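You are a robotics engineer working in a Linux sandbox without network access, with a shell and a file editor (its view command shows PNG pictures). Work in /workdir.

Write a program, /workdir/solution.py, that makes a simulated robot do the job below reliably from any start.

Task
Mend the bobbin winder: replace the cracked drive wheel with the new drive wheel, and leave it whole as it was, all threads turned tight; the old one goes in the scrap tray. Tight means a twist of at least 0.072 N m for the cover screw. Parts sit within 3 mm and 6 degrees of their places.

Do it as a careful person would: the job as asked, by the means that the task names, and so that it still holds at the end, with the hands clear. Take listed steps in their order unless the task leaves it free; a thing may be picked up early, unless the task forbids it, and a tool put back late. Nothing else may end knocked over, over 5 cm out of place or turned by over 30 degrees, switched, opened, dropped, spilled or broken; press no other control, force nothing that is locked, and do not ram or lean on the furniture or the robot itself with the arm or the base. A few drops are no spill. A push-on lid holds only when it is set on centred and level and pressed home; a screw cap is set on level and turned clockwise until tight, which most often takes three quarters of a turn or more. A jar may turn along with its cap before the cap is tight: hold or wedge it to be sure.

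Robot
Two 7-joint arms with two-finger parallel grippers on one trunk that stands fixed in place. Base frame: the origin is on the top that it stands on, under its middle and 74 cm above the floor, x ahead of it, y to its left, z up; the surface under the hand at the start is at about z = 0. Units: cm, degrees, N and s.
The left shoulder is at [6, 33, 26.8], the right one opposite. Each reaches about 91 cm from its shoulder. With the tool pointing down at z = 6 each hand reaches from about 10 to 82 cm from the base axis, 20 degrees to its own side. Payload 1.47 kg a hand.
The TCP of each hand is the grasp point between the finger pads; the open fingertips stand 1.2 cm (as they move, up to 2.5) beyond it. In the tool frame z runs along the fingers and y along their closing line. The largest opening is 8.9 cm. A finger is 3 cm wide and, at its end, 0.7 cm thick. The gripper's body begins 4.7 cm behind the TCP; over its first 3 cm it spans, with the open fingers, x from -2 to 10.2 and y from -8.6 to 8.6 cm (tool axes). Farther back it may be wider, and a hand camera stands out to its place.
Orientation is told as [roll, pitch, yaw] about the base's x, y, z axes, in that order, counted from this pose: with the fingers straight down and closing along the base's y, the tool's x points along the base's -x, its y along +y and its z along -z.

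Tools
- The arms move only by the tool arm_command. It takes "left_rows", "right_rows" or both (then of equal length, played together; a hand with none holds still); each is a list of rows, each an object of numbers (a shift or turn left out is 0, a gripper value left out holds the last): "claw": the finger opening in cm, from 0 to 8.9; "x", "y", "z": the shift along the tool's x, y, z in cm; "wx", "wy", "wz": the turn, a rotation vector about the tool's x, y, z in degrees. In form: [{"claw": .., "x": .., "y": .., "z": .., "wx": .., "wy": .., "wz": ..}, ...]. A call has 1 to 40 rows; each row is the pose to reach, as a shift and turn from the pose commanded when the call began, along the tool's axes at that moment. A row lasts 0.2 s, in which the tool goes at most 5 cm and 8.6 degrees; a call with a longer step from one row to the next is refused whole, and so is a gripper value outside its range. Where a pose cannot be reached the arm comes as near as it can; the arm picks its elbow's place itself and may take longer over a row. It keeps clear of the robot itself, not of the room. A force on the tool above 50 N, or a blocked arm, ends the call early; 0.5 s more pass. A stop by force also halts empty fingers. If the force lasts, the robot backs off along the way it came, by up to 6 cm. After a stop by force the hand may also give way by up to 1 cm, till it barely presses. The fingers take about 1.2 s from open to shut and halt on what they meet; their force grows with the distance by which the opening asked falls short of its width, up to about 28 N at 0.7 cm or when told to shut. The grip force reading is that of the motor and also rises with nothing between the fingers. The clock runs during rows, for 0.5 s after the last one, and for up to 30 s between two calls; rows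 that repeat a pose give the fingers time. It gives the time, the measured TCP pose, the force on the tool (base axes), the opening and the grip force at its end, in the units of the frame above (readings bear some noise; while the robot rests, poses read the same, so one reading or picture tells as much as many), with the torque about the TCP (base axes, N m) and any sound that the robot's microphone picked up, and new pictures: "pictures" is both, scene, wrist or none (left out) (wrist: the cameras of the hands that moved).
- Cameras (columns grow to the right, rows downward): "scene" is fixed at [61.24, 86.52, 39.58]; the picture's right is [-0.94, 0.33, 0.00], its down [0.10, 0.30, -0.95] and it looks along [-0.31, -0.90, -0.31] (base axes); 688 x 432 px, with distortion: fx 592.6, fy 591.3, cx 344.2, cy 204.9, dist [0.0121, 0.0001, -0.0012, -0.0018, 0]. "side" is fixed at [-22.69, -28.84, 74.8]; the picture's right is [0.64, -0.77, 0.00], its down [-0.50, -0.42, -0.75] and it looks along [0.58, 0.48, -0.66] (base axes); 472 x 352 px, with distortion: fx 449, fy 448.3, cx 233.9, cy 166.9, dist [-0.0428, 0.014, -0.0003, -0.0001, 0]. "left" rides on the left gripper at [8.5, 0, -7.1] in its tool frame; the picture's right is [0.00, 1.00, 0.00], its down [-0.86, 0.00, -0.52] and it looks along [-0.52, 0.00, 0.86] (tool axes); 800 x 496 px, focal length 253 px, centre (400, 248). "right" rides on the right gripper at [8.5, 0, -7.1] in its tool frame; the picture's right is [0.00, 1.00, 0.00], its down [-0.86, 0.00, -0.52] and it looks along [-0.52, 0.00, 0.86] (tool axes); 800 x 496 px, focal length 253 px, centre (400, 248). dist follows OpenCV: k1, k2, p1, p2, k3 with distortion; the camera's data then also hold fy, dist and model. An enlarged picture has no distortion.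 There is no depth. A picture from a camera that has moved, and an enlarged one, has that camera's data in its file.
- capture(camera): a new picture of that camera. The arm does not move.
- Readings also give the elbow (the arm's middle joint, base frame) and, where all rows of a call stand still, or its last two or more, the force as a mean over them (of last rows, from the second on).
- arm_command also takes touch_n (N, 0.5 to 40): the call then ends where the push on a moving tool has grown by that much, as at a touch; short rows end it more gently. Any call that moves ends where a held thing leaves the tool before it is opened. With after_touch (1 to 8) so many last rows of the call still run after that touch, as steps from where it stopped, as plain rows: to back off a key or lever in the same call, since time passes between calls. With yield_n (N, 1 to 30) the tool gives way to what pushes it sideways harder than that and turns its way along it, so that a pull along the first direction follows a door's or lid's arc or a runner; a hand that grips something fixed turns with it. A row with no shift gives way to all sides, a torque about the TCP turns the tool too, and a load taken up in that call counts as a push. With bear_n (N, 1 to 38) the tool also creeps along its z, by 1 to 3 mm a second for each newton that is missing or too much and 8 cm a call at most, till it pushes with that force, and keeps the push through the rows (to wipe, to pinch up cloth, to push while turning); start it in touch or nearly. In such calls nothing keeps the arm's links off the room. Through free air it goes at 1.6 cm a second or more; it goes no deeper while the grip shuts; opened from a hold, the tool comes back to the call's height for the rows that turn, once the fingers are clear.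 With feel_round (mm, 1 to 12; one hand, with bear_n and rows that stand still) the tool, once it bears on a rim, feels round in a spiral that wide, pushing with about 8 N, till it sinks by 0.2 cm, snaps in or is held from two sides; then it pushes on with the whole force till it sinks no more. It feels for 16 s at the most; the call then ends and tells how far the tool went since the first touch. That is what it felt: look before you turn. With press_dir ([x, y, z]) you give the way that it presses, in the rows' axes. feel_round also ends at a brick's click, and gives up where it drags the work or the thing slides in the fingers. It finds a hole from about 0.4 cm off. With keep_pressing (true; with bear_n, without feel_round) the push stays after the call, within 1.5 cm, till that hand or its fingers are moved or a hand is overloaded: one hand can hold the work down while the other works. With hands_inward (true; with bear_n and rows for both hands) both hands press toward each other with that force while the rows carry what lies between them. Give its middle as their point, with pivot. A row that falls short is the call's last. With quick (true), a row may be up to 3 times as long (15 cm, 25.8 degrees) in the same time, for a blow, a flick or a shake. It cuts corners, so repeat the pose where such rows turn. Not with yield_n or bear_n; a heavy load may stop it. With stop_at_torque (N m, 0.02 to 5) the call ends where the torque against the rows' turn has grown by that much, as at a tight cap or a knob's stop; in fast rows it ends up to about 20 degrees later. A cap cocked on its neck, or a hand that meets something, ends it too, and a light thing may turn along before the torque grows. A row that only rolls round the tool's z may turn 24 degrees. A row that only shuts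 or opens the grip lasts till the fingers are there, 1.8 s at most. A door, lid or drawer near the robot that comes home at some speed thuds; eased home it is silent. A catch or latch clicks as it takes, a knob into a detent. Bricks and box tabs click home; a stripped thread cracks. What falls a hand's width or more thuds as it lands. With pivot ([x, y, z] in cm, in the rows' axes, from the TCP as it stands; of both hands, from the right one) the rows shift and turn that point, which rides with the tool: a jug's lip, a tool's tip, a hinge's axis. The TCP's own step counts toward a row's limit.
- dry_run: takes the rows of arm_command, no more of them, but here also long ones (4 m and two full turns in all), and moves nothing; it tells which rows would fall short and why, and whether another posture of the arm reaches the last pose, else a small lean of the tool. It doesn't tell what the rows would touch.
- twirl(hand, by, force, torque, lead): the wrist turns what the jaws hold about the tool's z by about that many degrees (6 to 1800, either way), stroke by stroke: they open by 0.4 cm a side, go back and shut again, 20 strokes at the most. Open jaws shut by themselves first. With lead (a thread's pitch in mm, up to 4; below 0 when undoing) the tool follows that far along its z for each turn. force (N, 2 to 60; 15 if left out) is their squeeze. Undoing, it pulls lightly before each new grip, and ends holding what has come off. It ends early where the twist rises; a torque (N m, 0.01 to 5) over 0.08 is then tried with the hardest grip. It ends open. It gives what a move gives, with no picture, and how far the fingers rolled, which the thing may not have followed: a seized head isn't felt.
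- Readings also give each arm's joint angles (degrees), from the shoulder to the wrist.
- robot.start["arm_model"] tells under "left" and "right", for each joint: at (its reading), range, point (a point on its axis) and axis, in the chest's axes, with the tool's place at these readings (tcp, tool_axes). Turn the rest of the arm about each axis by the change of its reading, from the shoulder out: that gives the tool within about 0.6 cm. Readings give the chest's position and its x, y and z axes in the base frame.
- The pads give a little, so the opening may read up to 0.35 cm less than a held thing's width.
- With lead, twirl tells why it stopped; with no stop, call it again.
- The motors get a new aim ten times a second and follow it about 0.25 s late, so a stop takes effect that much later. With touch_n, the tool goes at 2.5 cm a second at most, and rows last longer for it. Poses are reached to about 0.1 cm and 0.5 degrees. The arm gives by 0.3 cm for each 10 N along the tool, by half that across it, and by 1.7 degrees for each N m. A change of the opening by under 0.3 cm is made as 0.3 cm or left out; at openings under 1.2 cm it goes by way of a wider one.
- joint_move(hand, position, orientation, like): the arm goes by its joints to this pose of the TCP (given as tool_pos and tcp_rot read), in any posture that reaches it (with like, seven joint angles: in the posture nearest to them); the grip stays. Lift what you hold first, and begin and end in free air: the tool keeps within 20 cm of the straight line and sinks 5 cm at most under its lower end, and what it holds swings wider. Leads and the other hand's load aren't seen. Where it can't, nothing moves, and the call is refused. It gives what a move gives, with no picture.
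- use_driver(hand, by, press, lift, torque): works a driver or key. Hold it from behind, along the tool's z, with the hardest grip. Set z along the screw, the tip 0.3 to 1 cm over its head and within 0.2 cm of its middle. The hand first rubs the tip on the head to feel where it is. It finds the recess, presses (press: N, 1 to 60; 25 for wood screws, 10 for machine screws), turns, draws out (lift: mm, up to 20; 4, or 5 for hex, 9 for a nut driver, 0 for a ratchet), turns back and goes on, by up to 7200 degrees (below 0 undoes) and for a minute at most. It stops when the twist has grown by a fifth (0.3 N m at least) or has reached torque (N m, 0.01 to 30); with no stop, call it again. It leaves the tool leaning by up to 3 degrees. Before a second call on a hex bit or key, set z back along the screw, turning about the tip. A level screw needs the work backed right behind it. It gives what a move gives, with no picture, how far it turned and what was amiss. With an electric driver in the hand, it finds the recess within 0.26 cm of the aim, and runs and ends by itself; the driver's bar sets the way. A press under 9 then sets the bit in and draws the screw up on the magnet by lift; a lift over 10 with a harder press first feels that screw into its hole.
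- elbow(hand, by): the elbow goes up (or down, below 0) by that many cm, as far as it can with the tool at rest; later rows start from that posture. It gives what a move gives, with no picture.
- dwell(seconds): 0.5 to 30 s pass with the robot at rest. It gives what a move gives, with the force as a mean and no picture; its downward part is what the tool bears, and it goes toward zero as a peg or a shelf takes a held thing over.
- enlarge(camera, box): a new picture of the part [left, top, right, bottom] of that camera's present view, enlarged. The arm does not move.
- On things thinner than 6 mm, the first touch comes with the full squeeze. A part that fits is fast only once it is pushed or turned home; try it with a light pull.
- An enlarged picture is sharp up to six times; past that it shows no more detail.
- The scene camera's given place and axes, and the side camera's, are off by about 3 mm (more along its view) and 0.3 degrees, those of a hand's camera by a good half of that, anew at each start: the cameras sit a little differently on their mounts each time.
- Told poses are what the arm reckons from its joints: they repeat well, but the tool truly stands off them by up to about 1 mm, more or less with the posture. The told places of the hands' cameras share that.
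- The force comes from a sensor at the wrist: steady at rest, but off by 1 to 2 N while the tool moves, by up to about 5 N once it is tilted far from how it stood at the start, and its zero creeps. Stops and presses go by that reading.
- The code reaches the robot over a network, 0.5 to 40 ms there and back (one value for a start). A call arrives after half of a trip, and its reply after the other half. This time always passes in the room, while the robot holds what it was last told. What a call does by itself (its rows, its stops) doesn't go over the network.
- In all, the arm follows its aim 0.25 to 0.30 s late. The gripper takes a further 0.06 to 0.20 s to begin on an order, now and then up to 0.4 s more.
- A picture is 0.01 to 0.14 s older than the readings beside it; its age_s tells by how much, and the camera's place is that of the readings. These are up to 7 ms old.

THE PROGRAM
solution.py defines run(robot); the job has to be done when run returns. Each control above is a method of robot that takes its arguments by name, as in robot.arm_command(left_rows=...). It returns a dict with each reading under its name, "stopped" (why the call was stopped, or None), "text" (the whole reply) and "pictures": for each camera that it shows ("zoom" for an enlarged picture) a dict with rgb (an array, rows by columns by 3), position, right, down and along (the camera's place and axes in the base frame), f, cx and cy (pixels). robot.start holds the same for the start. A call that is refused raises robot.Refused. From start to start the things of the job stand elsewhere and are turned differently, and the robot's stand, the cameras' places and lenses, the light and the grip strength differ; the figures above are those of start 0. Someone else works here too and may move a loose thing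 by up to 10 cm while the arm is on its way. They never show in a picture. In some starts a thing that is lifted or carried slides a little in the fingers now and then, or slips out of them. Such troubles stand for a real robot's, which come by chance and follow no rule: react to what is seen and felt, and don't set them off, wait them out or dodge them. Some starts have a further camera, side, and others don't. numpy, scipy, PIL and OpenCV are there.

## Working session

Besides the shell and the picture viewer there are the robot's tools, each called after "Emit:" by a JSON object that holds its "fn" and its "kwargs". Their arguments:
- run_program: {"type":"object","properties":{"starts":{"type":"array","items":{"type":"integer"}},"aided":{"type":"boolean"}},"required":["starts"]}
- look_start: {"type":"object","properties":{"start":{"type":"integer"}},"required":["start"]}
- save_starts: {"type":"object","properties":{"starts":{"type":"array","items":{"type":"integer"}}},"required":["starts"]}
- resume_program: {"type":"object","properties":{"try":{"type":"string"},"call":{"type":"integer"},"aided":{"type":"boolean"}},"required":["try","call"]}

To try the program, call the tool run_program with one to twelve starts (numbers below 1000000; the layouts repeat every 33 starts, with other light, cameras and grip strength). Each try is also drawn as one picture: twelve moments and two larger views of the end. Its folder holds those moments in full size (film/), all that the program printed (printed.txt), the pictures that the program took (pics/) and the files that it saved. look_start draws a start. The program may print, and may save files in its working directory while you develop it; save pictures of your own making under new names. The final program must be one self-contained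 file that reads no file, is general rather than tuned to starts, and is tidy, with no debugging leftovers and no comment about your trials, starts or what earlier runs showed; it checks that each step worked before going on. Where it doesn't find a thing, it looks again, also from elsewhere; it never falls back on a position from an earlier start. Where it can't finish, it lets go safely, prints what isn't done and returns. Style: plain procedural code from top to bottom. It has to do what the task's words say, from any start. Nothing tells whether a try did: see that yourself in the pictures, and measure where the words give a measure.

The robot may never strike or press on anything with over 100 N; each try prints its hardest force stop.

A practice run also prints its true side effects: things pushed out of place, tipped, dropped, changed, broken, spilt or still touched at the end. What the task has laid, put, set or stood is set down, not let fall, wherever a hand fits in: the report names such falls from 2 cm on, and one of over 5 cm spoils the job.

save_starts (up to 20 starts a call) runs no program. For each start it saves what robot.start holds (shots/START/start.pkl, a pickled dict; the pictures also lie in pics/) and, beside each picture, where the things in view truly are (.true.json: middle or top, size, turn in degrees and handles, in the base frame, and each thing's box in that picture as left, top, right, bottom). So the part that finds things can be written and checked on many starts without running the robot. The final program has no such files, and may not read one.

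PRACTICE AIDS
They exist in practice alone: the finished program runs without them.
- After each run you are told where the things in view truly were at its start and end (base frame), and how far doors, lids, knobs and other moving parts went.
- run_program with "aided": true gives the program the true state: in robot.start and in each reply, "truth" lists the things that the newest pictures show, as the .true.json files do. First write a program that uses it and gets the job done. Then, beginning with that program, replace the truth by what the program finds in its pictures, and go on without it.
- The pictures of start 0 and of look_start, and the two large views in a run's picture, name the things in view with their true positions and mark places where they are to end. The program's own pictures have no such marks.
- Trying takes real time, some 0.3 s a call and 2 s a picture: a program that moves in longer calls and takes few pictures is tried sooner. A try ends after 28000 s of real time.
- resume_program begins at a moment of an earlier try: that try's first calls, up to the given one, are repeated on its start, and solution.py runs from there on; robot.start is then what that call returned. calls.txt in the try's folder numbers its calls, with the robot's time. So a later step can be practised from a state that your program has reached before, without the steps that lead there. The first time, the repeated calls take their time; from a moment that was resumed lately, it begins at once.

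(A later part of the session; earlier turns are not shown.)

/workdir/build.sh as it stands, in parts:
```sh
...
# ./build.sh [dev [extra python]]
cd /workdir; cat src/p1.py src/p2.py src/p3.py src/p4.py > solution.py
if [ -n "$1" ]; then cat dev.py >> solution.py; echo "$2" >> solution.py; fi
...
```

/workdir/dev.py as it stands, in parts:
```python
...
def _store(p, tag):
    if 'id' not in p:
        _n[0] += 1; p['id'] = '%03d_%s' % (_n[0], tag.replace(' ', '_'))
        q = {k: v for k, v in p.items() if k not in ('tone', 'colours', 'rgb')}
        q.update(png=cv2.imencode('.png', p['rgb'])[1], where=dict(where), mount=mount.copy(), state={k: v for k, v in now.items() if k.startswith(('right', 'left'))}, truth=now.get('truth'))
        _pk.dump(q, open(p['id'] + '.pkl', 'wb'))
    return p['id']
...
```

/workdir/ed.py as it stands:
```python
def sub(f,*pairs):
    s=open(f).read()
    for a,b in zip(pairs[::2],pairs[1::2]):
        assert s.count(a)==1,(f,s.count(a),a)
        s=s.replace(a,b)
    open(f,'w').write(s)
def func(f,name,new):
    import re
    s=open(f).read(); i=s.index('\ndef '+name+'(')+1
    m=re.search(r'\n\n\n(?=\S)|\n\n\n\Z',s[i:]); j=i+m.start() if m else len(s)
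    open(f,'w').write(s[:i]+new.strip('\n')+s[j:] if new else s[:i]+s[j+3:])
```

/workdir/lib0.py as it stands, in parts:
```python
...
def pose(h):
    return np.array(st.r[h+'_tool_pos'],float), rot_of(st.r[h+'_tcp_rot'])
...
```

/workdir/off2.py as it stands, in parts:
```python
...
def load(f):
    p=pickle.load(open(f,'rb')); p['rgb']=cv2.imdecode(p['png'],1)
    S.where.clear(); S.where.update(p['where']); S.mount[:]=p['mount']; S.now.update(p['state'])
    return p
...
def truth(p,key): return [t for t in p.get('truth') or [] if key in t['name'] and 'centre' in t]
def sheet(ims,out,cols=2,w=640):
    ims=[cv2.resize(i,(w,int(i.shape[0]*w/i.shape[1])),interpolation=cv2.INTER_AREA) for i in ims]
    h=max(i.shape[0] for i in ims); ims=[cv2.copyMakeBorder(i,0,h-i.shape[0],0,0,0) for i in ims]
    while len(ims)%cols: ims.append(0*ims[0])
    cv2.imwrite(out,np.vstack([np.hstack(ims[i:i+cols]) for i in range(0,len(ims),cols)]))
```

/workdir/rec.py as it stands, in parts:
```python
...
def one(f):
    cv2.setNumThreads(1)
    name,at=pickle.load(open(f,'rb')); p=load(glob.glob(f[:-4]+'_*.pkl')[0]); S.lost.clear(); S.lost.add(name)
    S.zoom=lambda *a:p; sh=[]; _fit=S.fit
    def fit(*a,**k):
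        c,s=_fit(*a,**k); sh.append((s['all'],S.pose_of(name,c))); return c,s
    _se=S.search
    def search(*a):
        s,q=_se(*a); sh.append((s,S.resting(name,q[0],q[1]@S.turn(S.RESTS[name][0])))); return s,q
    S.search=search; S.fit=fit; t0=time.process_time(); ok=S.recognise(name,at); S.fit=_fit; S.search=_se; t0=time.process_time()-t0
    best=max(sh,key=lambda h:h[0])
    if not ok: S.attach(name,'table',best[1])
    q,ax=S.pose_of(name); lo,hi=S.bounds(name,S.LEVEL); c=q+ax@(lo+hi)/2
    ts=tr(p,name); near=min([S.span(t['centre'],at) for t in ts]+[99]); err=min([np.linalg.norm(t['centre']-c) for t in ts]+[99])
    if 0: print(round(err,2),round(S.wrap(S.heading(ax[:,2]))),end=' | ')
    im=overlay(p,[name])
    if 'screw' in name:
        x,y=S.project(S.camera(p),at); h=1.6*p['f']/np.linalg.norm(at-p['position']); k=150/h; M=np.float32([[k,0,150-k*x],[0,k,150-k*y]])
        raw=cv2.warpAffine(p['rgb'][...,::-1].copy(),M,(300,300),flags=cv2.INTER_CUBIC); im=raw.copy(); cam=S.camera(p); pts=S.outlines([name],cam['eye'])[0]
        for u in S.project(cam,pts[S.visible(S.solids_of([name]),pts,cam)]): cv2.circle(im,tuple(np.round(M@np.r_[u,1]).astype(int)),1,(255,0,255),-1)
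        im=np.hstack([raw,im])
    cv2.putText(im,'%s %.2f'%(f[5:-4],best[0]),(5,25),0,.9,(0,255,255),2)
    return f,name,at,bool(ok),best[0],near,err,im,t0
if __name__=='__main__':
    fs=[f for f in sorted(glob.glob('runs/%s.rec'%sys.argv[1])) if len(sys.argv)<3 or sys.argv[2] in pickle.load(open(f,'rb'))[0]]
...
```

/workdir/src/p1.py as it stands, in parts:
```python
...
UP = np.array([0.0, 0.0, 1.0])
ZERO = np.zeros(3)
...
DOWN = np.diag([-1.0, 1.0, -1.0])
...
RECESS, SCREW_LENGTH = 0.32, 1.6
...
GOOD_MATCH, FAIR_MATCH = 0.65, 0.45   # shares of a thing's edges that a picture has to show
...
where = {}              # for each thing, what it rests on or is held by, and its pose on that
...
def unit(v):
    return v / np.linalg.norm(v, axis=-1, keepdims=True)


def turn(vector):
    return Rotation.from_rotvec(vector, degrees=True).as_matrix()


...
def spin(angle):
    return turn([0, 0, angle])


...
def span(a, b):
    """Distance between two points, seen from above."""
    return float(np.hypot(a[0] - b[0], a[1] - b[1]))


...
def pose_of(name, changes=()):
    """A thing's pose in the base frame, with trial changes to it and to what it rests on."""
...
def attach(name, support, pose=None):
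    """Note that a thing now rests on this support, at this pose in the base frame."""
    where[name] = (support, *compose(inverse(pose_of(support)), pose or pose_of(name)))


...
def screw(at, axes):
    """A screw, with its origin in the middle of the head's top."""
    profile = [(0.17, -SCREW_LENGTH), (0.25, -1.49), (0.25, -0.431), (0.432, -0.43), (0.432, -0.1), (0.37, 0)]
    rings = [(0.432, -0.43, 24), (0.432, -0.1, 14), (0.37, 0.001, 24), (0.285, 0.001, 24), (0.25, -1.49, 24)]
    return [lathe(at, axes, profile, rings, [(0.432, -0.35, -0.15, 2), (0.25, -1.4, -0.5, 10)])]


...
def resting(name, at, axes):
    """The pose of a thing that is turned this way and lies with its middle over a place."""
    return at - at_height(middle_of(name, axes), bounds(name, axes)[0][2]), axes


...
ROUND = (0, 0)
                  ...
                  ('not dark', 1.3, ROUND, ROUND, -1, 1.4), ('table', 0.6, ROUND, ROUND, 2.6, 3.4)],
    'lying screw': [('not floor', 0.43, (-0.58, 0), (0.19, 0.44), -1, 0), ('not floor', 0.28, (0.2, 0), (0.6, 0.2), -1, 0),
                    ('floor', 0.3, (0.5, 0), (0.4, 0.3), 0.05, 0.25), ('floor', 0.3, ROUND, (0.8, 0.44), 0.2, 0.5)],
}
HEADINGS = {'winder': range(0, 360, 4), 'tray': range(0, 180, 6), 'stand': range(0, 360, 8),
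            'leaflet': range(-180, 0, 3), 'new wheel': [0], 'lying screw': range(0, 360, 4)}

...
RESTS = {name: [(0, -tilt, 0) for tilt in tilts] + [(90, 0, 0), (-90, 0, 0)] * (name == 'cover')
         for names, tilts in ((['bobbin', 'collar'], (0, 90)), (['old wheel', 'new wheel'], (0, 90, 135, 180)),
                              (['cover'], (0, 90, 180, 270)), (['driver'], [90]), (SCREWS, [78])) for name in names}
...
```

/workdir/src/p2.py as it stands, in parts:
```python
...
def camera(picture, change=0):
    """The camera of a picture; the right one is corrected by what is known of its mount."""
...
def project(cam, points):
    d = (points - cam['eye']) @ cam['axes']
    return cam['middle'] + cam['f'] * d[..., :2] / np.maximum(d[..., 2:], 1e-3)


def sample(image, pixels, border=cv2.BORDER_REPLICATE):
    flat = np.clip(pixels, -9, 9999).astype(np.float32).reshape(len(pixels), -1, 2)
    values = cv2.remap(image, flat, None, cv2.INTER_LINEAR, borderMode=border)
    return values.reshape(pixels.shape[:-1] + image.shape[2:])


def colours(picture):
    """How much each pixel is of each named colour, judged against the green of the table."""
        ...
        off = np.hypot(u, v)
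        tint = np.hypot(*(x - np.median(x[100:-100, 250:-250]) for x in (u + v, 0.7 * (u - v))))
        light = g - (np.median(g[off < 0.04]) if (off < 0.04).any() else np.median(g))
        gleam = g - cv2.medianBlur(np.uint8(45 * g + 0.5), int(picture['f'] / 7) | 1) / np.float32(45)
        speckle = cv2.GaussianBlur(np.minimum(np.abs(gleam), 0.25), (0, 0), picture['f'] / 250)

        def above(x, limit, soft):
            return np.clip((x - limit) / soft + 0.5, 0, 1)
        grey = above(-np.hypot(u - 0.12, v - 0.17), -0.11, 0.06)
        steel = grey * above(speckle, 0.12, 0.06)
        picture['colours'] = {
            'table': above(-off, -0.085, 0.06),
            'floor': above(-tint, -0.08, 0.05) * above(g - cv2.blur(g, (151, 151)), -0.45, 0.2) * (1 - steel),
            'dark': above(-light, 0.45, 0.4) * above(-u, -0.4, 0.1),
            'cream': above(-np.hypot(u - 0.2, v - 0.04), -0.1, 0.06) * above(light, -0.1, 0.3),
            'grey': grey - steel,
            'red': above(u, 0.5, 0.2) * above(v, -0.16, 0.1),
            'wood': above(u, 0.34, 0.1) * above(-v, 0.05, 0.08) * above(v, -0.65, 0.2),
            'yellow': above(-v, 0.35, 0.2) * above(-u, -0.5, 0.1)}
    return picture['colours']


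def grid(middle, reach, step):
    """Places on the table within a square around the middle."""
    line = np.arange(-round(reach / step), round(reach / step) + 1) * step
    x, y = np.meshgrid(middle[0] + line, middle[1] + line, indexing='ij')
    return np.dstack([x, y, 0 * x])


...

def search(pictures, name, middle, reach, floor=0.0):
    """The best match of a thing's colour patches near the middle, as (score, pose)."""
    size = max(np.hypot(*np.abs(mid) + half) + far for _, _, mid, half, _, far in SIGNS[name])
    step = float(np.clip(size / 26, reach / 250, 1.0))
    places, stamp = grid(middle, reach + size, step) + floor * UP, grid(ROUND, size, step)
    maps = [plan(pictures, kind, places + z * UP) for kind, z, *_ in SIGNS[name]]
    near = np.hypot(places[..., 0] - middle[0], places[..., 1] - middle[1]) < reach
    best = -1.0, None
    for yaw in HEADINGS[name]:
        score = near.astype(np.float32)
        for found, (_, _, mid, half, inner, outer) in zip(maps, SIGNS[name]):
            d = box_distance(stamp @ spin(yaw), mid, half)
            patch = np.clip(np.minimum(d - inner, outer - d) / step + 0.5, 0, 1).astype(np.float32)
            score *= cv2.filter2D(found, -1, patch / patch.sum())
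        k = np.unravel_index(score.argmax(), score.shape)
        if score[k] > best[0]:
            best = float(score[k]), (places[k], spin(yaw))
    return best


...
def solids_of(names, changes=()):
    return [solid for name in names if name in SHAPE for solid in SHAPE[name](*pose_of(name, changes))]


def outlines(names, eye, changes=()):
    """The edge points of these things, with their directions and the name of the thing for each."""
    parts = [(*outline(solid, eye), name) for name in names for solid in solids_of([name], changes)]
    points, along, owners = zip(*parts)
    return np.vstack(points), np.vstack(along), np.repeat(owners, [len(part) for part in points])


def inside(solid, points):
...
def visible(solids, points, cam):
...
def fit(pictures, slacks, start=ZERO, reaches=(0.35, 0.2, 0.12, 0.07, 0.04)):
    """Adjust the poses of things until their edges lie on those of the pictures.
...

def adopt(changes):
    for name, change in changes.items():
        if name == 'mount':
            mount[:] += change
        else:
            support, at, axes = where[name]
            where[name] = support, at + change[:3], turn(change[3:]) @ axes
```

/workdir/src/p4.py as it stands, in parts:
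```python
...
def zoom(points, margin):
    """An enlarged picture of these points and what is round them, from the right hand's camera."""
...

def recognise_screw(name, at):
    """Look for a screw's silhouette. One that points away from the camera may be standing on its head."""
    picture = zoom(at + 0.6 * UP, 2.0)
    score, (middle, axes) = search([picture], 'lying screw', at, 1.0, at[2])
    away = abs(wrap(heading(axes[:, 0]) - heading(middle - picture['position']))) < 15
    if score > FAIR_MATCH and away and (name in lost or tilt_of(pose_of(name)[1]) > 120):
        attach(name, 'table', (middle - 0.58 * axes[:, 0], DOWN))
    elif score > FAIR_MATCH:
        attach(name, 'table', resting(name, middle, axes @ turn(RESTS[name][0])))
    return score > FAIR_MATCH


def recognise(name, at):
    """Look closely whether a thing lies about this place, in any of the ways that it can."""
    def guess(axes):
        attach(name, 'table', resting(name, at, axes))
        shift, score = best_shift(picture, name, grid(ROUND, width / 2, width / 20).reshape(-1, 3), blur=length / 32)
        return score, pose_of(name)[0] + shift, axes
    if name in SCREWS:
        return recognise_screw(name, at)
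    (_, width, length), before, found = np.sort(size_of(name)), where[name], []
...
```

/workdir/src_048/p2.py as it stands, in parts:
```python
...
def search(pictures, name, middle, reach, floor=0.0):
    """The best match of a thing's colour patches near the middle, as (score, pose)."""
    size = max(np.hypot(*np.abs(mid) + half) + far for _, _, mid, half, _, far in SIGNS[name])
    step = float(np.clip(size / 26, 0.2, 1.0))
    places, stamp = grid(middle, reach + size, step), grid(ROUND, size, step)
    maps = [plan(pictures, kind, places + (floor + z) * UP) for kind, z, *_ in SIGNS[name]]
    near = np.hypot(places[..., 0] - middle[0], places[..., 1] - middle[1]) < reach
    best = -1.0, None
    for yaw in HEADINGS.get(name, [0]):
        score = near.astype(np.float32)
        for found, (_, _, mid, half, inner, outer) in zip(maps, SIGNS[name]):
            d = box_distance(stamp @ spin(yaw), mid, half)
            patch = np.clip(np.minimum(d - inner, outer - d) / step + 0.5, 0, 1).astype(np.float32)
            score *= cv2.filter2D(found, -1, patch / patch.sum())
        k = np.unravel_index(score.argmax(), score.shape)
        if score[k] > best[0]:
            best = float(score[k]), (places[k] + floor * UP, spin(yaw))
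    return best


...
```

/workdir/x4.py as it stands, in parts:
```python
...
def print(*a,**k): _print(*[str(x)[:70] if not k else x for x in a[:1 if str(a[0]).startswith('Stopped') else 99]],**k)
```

View /tmp/v.png

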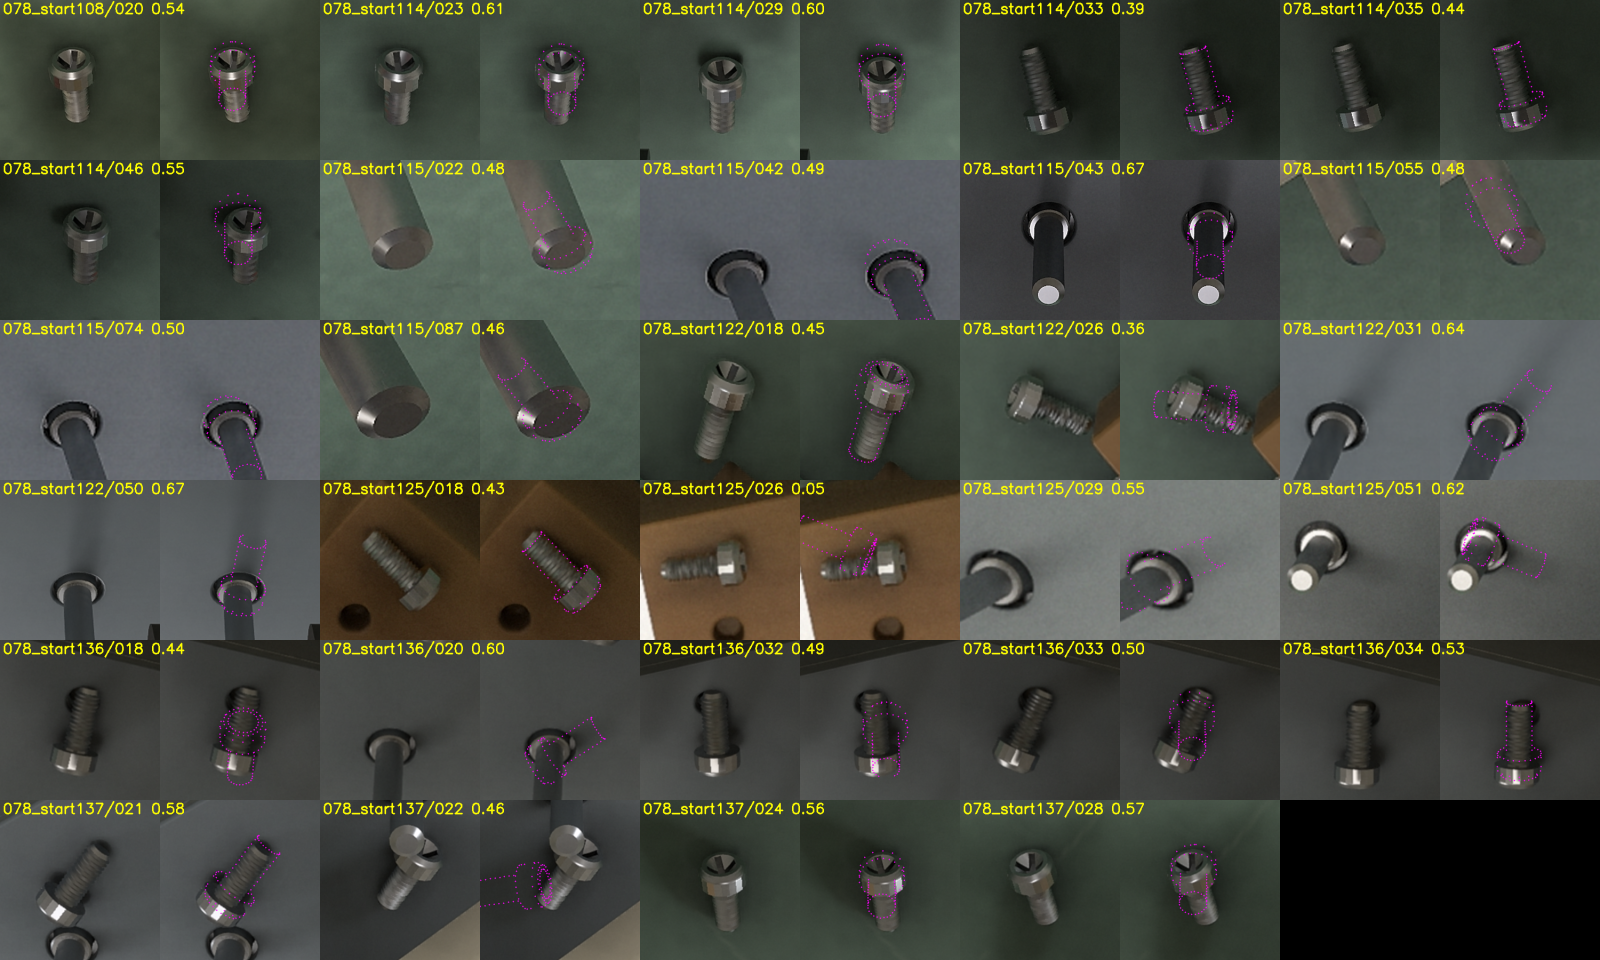

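```bash
cd /workdir && cat > t4.py <<'EOF'
from off2 import *
def figure(p,at):
    cam=S.camera(p); k=p['f']/((at-cam['eye'])@cam['axes'][:,2])
    im=np.log(p['rgb'].astype(np.float32)+12)
    s=max(1.5,p['f']/900)
    a=cv2.GaussianBlur(im,(0,0),s); a=a-cv2.GaussianBlur(a,(0,0),4*s)
    g=np.sqrt((cv2.Sobel(a,-1,1,0)**2+cv2.Sobel(a,-1,0,1)**2).sum(-1))*s/8
    thr=max(3*np.median(g),0.02)
    e=np.uint8(g>thr); n=int(0.35*k)|1
    c=cv2.morphologyEx(e,cv2.MORPH_CLOSE,cv2.getStructuringElement(2,(n,n)))
    c=cv2.erode(c,np.ones((5,5)))
    return g/thr,c,k,np.median(g)
ims=[]
for f in '078_start114/033 078_start114/046 078_start122/026 078_start125/018 078_start125/026 078_start136/018 078_start136/033 078_start137/021 078_start137/022 078_start115/043'.split():
    name,at=pickle.load(open('runs/%s.rec'%f,'rb')); p=load(glob.glob('runs/%s_*.pkl'%f)[0]); g,c,k,m=figure(p,at); print(f,round(p['f']),round(k),m)
    x,y=S.project(S.camera(p),at); q=110/(1.6*k); M=np.float32([[q,0,110-q*x],[0,q,110-q*y]]); w=lambda i:cv2.warpAffine(i,M,(220,220))
    ims.append(np.hstack([w(p['rgb'][...,::-1].copy()),cv2.cvtColor(w(np.uint8(np.clip(g*100,0,255))),8),cv2.cvtColor(w(c*255),8),cv2.cvtColor(w(np.uint8(255-255*S.colours(p)['floor'])),8)]))
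sheet(ims,'/tmp/v.png',2,760)
print(truth(p,'cover screw'))
EOF
python3 t4.py
```

```text
078_start114/033 1266 73 0.006156541
078_start114/046 1266 67 0.006971534
078_start122/026 1266 35 0.0069850637
078_start125/018 1266 59 0.012464444
078_start125/026 1266 38 0.010747327
078_start136/018 1266 65 0.0057520764
078_start136/033 1256 67 0.006322334
078_start137/021 1266 66 0.0056652594
078_start137/022 1266 70 0.0064835236
078_start115/043 1256 69 0.008727072
[{'name': 'cover screw', 'centre': [20.3, -11.5, 8.0], 'size': [0.9, 0.9, 1.6], 'yaw': -92.0, 'tilt': 0, 'foot_top_z': [7.2, 8.8]}, {'name': 'cover screw', 'centre': [22.3, -26.1, 6.6], 'size': [0.9, 0.9, 1.6], 'yaw': 33.0, 'tilt': 180, 'foot_top_z': [5.8, 7.4]}]
```

View /tmp/v.png

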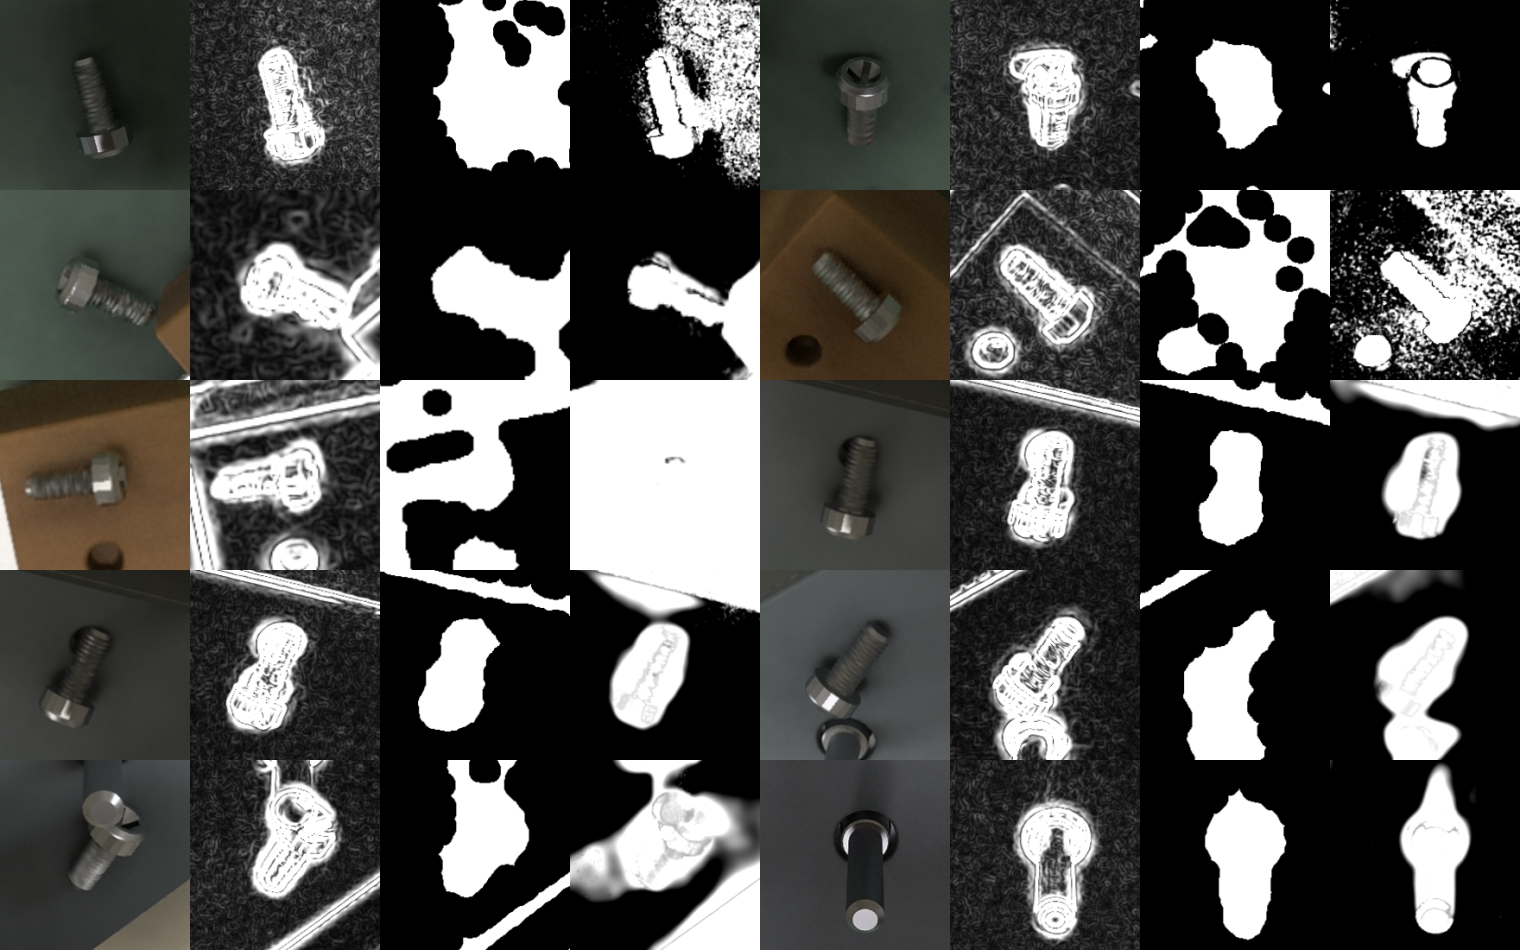

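```bash
cd /workdir && nproc && cat > t5.py <<'EOF'
from off2 import *
import multiprocessing as mp, time
exec('''
def busy(picture):
    logs = cv2.GaussianBlur(np.log(picture['rgb'].astype(np.float32) + 12), (0, 0), 1.5)
    detail = logs - cv2.GaussianBlur(logs, (0, 0), 6)
    slope = np.sqrt((cv2.Sobel(detail, -1, 1, 0) ** 2 + cv2.Sobel(detail, -1, 0, 1) ** 2).sum(-1))
    return cv2.erode(cv2.dilate(np.clip(slope / max(np.median(slope), 0.03) / 2 - 1.4, 0, 1), np.ones((7, 7))), np.ones((13, 13)))

def hyps(name, at, picture):
    cam = camera(picture); b = busy(picture); out=[]
    shifts = grid(ROUND, 1.0, 0.06).reshape(-1, 3)
    for axes in [DOWN] + [spin(yaw) @ turn((0, -78, 0)) for yaw in range(0, 360, 8)]:
        o, _ = resting(name, at, axes)
        line = unit(at - cam['eye']); side = unit(np.cross(line, axes[:, 2])); along = np.cross(side, line)
        pts = o - 0.8 * axes[:, 2] + grid(ROUND, 1.3, 0.13).reshape(-1, 3) @ [side, along, line]
        body = inside(screw(o, axes)[0], pts[:, None] + np.arange(-1, 1, 0.05)[:, None] * line).any(1).reshape(21, 21)
        d = cv2.distanceTransform(np.uint8(~body), cv2.DIST_L2, 5).ravel()
        vi, vo = (sample(b, project(cam, pts[m] + shifts[:, None])).mean(1) for m in (d == 0, (d > 0) & (d < 3.1)))
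        s = vi * (1 - vo); k = s.argmax(); out.append((s[k], o + shifts[k], axes, vi[k], vo[k]))
    return out
''',S.__dict__)
def one(f):
    cv2.setNumThreads(1)
    name,at=pickle.load(open(f,'rb')); p=load(glob.glob(f[:-4]+'_*.pkl')[0]); t0=time.process_time()
    ts=truth(p,'cover screw'); H=S.hyps(name,at,p); R=[]
    s=np.array([h[0] for h in H[1:]]); pk=[k for k in np.argsort(-s) if s[k]>=max(s[k-1],s[(k+1)%len(s)])][:2]
    t=min(ts,key=lambda t:S.span(t['centre'],at)) if ts else None
    for k in [0]+[(j+d)%len(s)+1 for j in pk for d in (0,-1,1)]:
        sc,o,ax,vi,vo=H[k]; sh=cnt=0; S.attach(name,'table',(o,ax))
        if sc>0.35:
            c,q=S.fit([p],{name:(.15,.15,.02,0,0,6)},S.ZERO,(.12,.08,.05,.04)); S.adopt(c); sh,cnt=q['all'],q['count']
        o2,ax2=S.pose_of(name); c0=o-.8*ax[:,2]; c2=o2-.8*ax2[:,2]
        others=S.solids_of([n for n in S.where if n!=name]); vis=S.visible(others,o2-np.outer([.1,.4,.8,1.2,1.5],ax2[:,2]),S.camera(p)).mean()
        R.append(dict(sc=sc,vi=vi,vo=vo,sh=sh,cnt=cnt,pose=(o2,ax2),up=k==0,vis=vis,e0=np.linalg.norm(c0-t['centre']) if t else 99,e=np.linalg.norm(c2-t['centre']) if t else 99))
    return dict(f=f,at=at,name=name,t=t,near=S.span(t['centre'],at) if t else 99,R=R,cpu=time.process_time()-t0)
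if __name__=='__main__':
    fs=[f for g in ('05[2-5]','076','078') for f in sorted(glob.glob('runs/%s*/*.rec'%g)) if 'screw' in pickle.load(open(f,'rb'))[0]]
    R=mp.Pool(2).map(one,fs); pickle.dump(R,open('/tmp/t5.pkl','wb')); print(len(R),np.mean([r['cpu'] for r in R]))
EOF
time python3 t5.py
```

```text
2
Still running in the background as job /tmp/bash_jobs.1000/6b781e47fc59 (pid 16263).
```

```bash
cd /workdir && cat /tmp/bash_jobs.1000/6b781e47fc59/std* && cat > t6.py <<'EOF'
from off2 import *
R=pickle.load(open('/tmp/t5.pkl','rb'))
pos=[r for r in R if r['near']<.8 and r['t']['tilt']>45 and abs(r['t']['foot_top_z'][0]-r['at'][2])<.4]; neg=[r for r in R if 2.5<r['near']<99]
print(len(pos),len(neg),sum(r['t']['tilt']>150 for r in pos))
for w in (0,.3,.6,1):
    f=lambda h:(h['sc']+w*h['sh'])/(1+w)*(h['vis']>.5)
    B=[max(r['R'],key=f) for r in pos]; N=np.sort([f(max(r['R'],key=f)) for r in neg])
    print(w,'e<.15/.3',[sum(b['e']<x for b in B) for x in (.15,.3)],'e0',[sum(b['e0']<x for b in B) for x in (.15,.3)],'up ok',sum(b['up']==(r['t']['tilt']>150) for b,r in zip(B,pos)),'pos',np.percentile([f(b) for b in B],[2,5,10,25,50]),'neg',N[-40::4])
EOF
python3 t6.py
```

```text
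real	9m55.070s
user	18m38.839s
sys	0m45.103s
2
1720 0.668896587987791
20 1349 7
0 e<.15/.3 [np.int64(17), np.int64(18)] e0 [np.int64(15), np.int64(18)] up ok 19 pos [0.67 0.67 0.71 0.77 0.82] neg [0.66 0.66 0.67 0.67 0.67 0.67 0.68 0.68 0.69 0.71]
0.3 e<.15/.3 [np.int64(18), np.int64(19)] e0 [np.int64(14), np.int64(19)] up ok 20 pos [0.68 0.69 0.69 0.75 0.81] neg [0.61 0.61 0.61 0.62 0.62 0.62 0.63 0.63 0.64 0.66]
0.6 e<.15/.3 [np.int64(18), np.int64(19)] e0 [np.int64(13), np.int64(19)] up ok 20 pos [0.68 0.68 0.7  0.74 0.81] neg [0.6  0.6  0.61 0.61 0.61 0.61 0.62 0.63 0.64 0.65]
1 e<.15/.3 [np.int64(18), np.int64(19)] e0 [np.int64(13), np.int64(19)] up ok 20 pos [0.67 0.69 0.7  0.73 0.8 ] neg [0.6  0.6  0.61 0.61 0.61 0.62 0.63 0.63 0.65 0.66]
```

```bash
cd /workdir && python3 - <<'E'
from off2 import *
R=pickle.load(open('/tmp/t5.pkl','rb'))
import collections
print(collections.Counter((r['t']['tilt'],round(r['t']['foot_top_z'][0]-r['at'][2],1),round(r['t']['centre'][2]-r['at'][2],1)) for r in R if r['near']<.8).most_common(12))
E
sed -i "s/abs(r\['t'\]\['foot_top_z'\]\[0\]-r\['at'\]\[2\])<.4/0<r['t']['centre'][2]-r['at'][2]<1.1/" t6.py && python3 t6.py
```

```text
[((78, np.float64(-0.4), np.float64(0.4)), 225), ((78, np.float64(-0.4), np.float64(0.3)), 61), ((180, np.float64(0.0), np.float64(0.8)), 7), ((0, np.float64(-0.7), np.float64(0.1)), 6), ((18, np.float64(-0.9), np.float64(0.1)), 4), ((69, np.float64(-0.5), np.float64(0.3)), 2), ((68, np.float64(-0.5), np.float64(0.3)), 1), ((71, np.float64(-0.6), np.float64(0.3)), 1)]
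297 1349 7
0 e<.15/.3 [np.int64(221), np.int64(275)] e0 [np.int64(213), np.int64(272)] up ok 280 pos [0.67 0.69 0.73 0.76 0.8 ] neg [0.66 0.66 0.67 0.67 0.67 0.67 0.68 0.68 0.69 0.71]
0.3 e<.15/.3 [np.int64(243), np.int64(285)] e0 [np.int64(236), np.int64(283)] up ok 290 pos [0.64 0.67 0.71 0.75 0.78] neg [0.61 0.61 0.61 0.62 0.62 0.62 0.63 0.63 0.64 0.66]
0.6 e<.15/.3 [np.int64(245), np.int64(287)] e0 [np.int64(236), np.int64(285)] up ok 292 pos [0.62 0.67 0.71 0.74 0.78] neg [0.6  0.6  0.61 0.61 0.61 0.61 0.62 0.63 0.64 0.65]
1 e<.15/.3 [np.int64(245), np.int64(288)] e0 [np.int64(236), np.int64(286)] up ok 293 pos [0.6  0.65 0.7  0.74 0.77] neg [0.6  0.6  0.61 0.61 0.61 0.62 0.63 0.63 0.65 0.66]
```

```bash
cd /workdir && cat >> t6.py <<'EOF'
f=lambda h:(h['sc']+h['sh'])/2*(h['vis']>.5)
best=lambda r:max(r['R'],key=f)
def crop(r):
    b=best(r); p=load(glob.glob(r['f'][:-4]+'_*.pkl')[0]); at=r['at']; name=r['name']; S.attach(name,'table',b['pose']); cam=S.camera(p)
    x,y=S.project(cam,at); h=1.8*p['f']/np.linalg.norm(at-p['position']); k=100/h; M=np.float32([[k,0,100-k*x],[0,k,100-k*y]])
    im=cv2.warpAffine(p['rgb'][...,::-1].copy(),M,(200,200),flags=cv2.INTER_CUBIC); pts=S.outlines([name],cam['eye'])[0]
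    for u in S.project(cam,pts[S.visible(S.solids_of([name]),pts,cam)]): cv2.circle(im,tuple(np.round(M@np.r_[u,1]).astype(int)),0,(255,0,255),-1)
    cv2.putText(im,'%.2f %.2f %.2f'%(b['vi'],b['vo'],b['sh']),(2,14),0,.5,(0,255,255),1); cv2.putText(im,r['f'][5:8]+r['f'][14:-4],(2,196),0,.45,(0,255,255),1); return im
N=sorted(neg,key=lambda r:-f(best(r)))[:48:2]; P=sorted(pos,key=lambda r:f(best(r))-(best(r)['e']>.3))[:16]
sheet([crop(r) for r in N+P],'/tmp/v.png',8,190)
EOF
python3 t6.py >/dev/null
```

```text
(no output)
```

View /tmp/v.png

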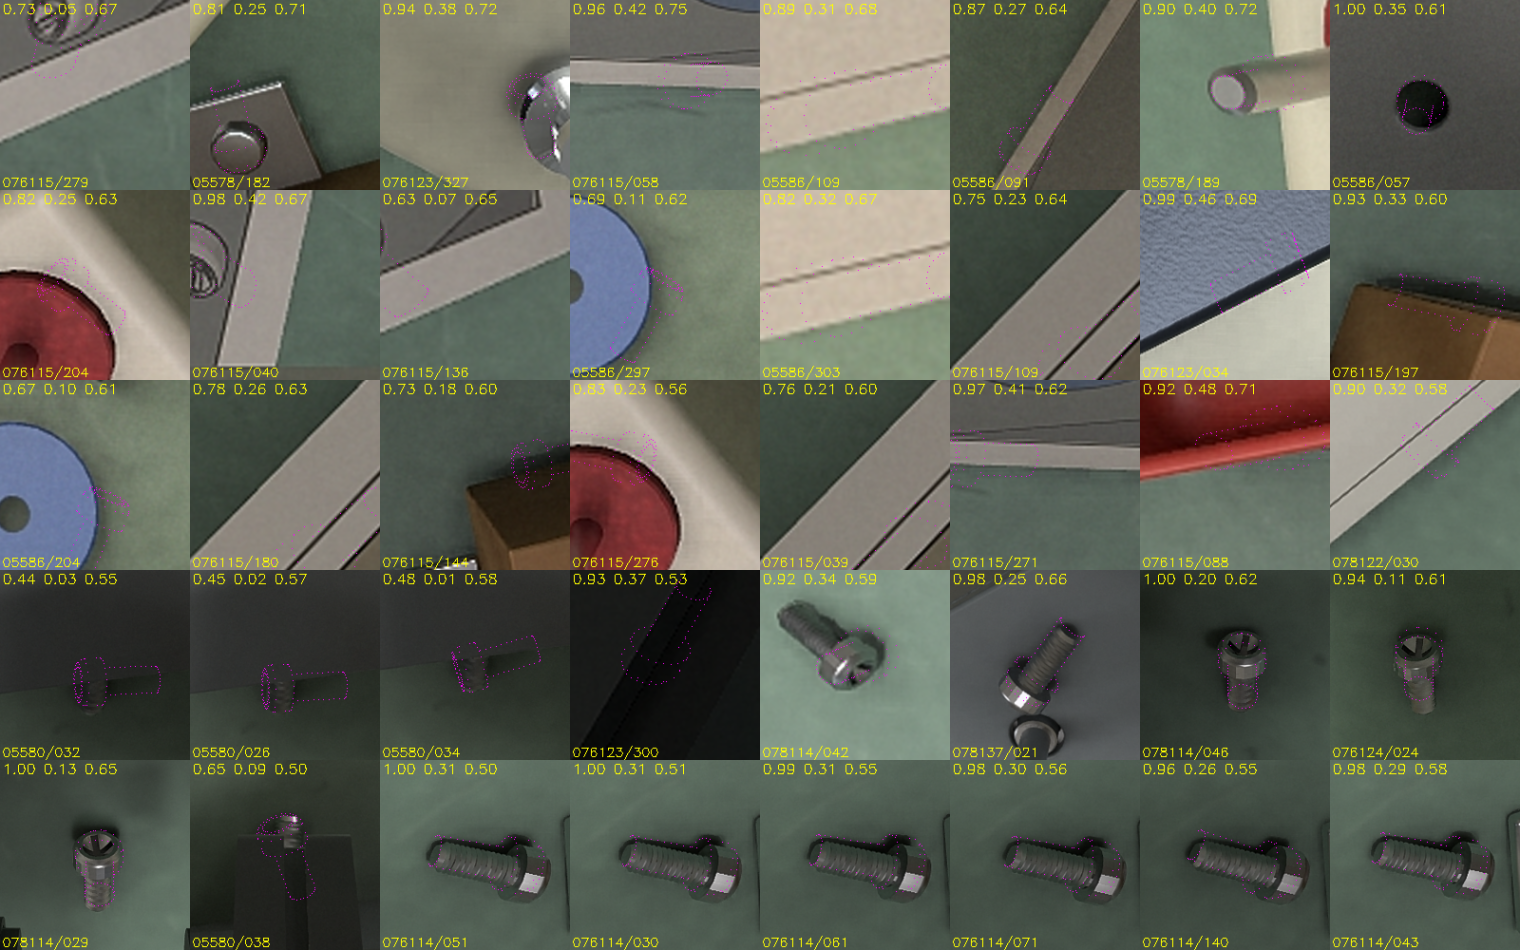

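```bash
cd /workdir && cat > e1.py <<'EOF'
from ed import *
import re
P1,P2,P4='src/p1.py','src/p2.py','src/p4.py'
s=open(P1).read(); i=s.index("    'lying screw': [("); j=s.index("}\nHEADINGS"); open(P1,'w').write(s[:i]+s[j:])
sub(P1,", 'lying screw': range(0, 360, 4)}","}")
s=open(P2).read(); s=re.sub(r"            'floor': .*\n","",s); s=re.sub(r"        tint = .*\n","",s); open(P2,'w').write(s)
sub(P2,'''        grey = above(-np.hypot(u - 0.12, v - 0.17), -0.11, 0.06)
        steel = grey * above(speckle, 0.12, 0.06)
''','',"'grey': grey - steel,","'grey': above(-np.hypot(u - 0.12, v - 0.17), -0.11, 0.06) * above(-speckle, -0.12, 0.06),",
"def search(pictures, name, middle, reach, floor=0.0):","def search(pictures, name, middle, reach):",
"grid(middle, reach + size, step) + floor * UP, grid","grid(middle, reach + size, step), grid",
'''def adopt(changes):
''','''def detail(picture):
    """How much each pixel lies within fine, sharp detail, such as a screw's thread."""
    if 'detail' not in picture:
        logs = cv2.GaussianBlur(np.log(picture['rgb'].astype(np.float32) + 12), (0, 0), 1.5)
        fine = logs - cv2.GaussianBlur(logs, (0, 0), 6)
        slope = np.sqrt((cv2.Sobel(fine, -1, 1, 0) ** 2 + cv2.Sobel(fine, -1, 0, 1) ** 2).sum(-1))
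        sharp = np.clip(slope / max(np.median(slope), 0.03) / 2 - 1.4, 0, 1)
        picture['detail'] = cv2.erode(cv2.dilate(sharp, np.ones((7, 7))), np.ones((13, 13)))
    return picture['detail']


def best_silhouette(picture, pose, shifts):
    """The shift that lays a screw best over fine detail with plain ground round it, and how well that fits."""
    cam, middle = camera(picture), pose[0] - SCREW_LENGTH / 2 * pose[1][:, 2]
    line = unit(middle - cam['eye'])
    side = unit(np.cross(line, pose[1][:, 2]))
    points = middle + grid(ROUND, 1.3, 0.13) @ [side, np.cross(side, line), line]
    covered = inside(screw(*pose)[0], points[:, :, None] + np.arange(-1, 1, 0.05)[:, None] * line).any(-1)
    border = ~covered & (cv2.distanceTransform(np.uint8(~covered), cv2.DIST_L2, 5) < 3.1)
    within, around = (sample(detail(picture), project(cam, points[part] + shifts[:, None])).mean(1)
                      for part in (covered, border))
    scores = within * (1 - around)
    return shifts[scores.argmax()], scores.max()


def adopt(changes):
''')
func(P4,'recognise_screw','''
def recognise_screw(name, at):
    """Look closely whether a screw lies about this place, or stands there on its head."""
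    def guess(axes):
        top, _ = resting(name, at, axes)
        shift, score = best_silhouette(picture, (top, axes), grid(ROUND, 1.0, 0.06).reshape(-1, 3))
        return score - 0.04 * (axes is DOWN), top + shift, axes

    def refined(score, top, axes):
        attach(name, 'table', (top, axes))
        changes, shares = fit([picture], {name: (0.15, 0.15, 0.02, 0, 0, 6)}, ZERO, (0.12, 0.08, 0.05, 0.04))
        adopt(changes)
        in_view = visible(others, top - np.outer(np.linspace(0.1, 1.5, 5), axes[:, 2]), camera(picture)).mean() > 0.5
        return in_view * (score + shares['all']) / 2, where[name]
    picture, before, others = zoom(at + 0.6 * UP, 2.0), where[name], solids_of(set(where) - {name})
    guesses = sorted((guess(spin(yaw) @ turn(RESTS[name][0])) for yaw in range(0, 360, 8)), key=lambda hit: -hit[0])
    hits = [refined(*hit) for hit in guesses[:8] + [guess(DOWN)] if hit[0] > FAIR_MATCH]
    _, where[name] = max(hits + [(0.66 if name in lost else 0.6, before)], key=lambda hit: hit[0])
    return where[name] is not before
''')
sub('dev.py',"('tone', 'colours', 'rgb')","('tone', 'colours', 'rgb', 'detail')")
sub('rec.py',"best=max(sh,key=lambda h:h[0])","best=max(sh or [(0,S.pose_of(name))],key=lambda h:h[0])")
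EOF
python3 e1.py && ./build.sh dev "" && python3 rec.py '078*/*' screw | cut -c1-130;  python3 rec.py '05[2-5]*/*' screw | cut -c1-130
```

```text
2014 solution.py
FP 078_start114/029 first screw [35.25 -8.09  0.  ] 0.65 near 0.2 err 0.5
FN 078_start114/042 first screw [34.62 -8.34  0.  ] 0.70 near 0.7 err 0.2
FP 078_start122/026 first screw [ 48.31 -27.58   0.  ] 0.87 near 0.3 err 0.7
FP 078_start137/021 first screw [ 28.38 -12.76   8.39] 0.66 near 0.1 err 0.3
{'TP': 26, 'FP': 3, 'FN': 1, 'TN': 98} cpu 0.7 TP shares [0.58 0.62 0.63 0.63 0.63 0.64 0.64 0.65] other [0.56 0.56 0.57 0.57 0.57
FN 055_start78/049 second screw [ 41.11 -26.4    0.  ] 0.60 near 0.5 err 0.2
FP 055_start78/182 second screw [ 45.7  -18.18   0.  ] 0.71 near 3.4 err 2.5
FN 055_start80/026 first screw [ 29.73 -32.38   0.  ] 0.52 near 0.0 err 0.4
FN 055_start80/032 first screw [ 29.7  -32.33   0.  ] 0.48 near 0.1 err 0.4
FN 055_start80/034 first screw [ 29.26 -32.57   0.  ] 0.58 near 0.5 err 0.4
FN 055_start80/038 first screw [ 29.73 -32.32   0.  ] 0.57 near 0.1 err 0.2
{'TP': 106, 'FP': 1, 'FN': 5, 'TN': 433} cpu 0.8 TP shares [0.62 0.63 0.64 0.64 0.64 0.66 0.66 0.67] other [0.67 0.67 0.67 0.68 0.
```

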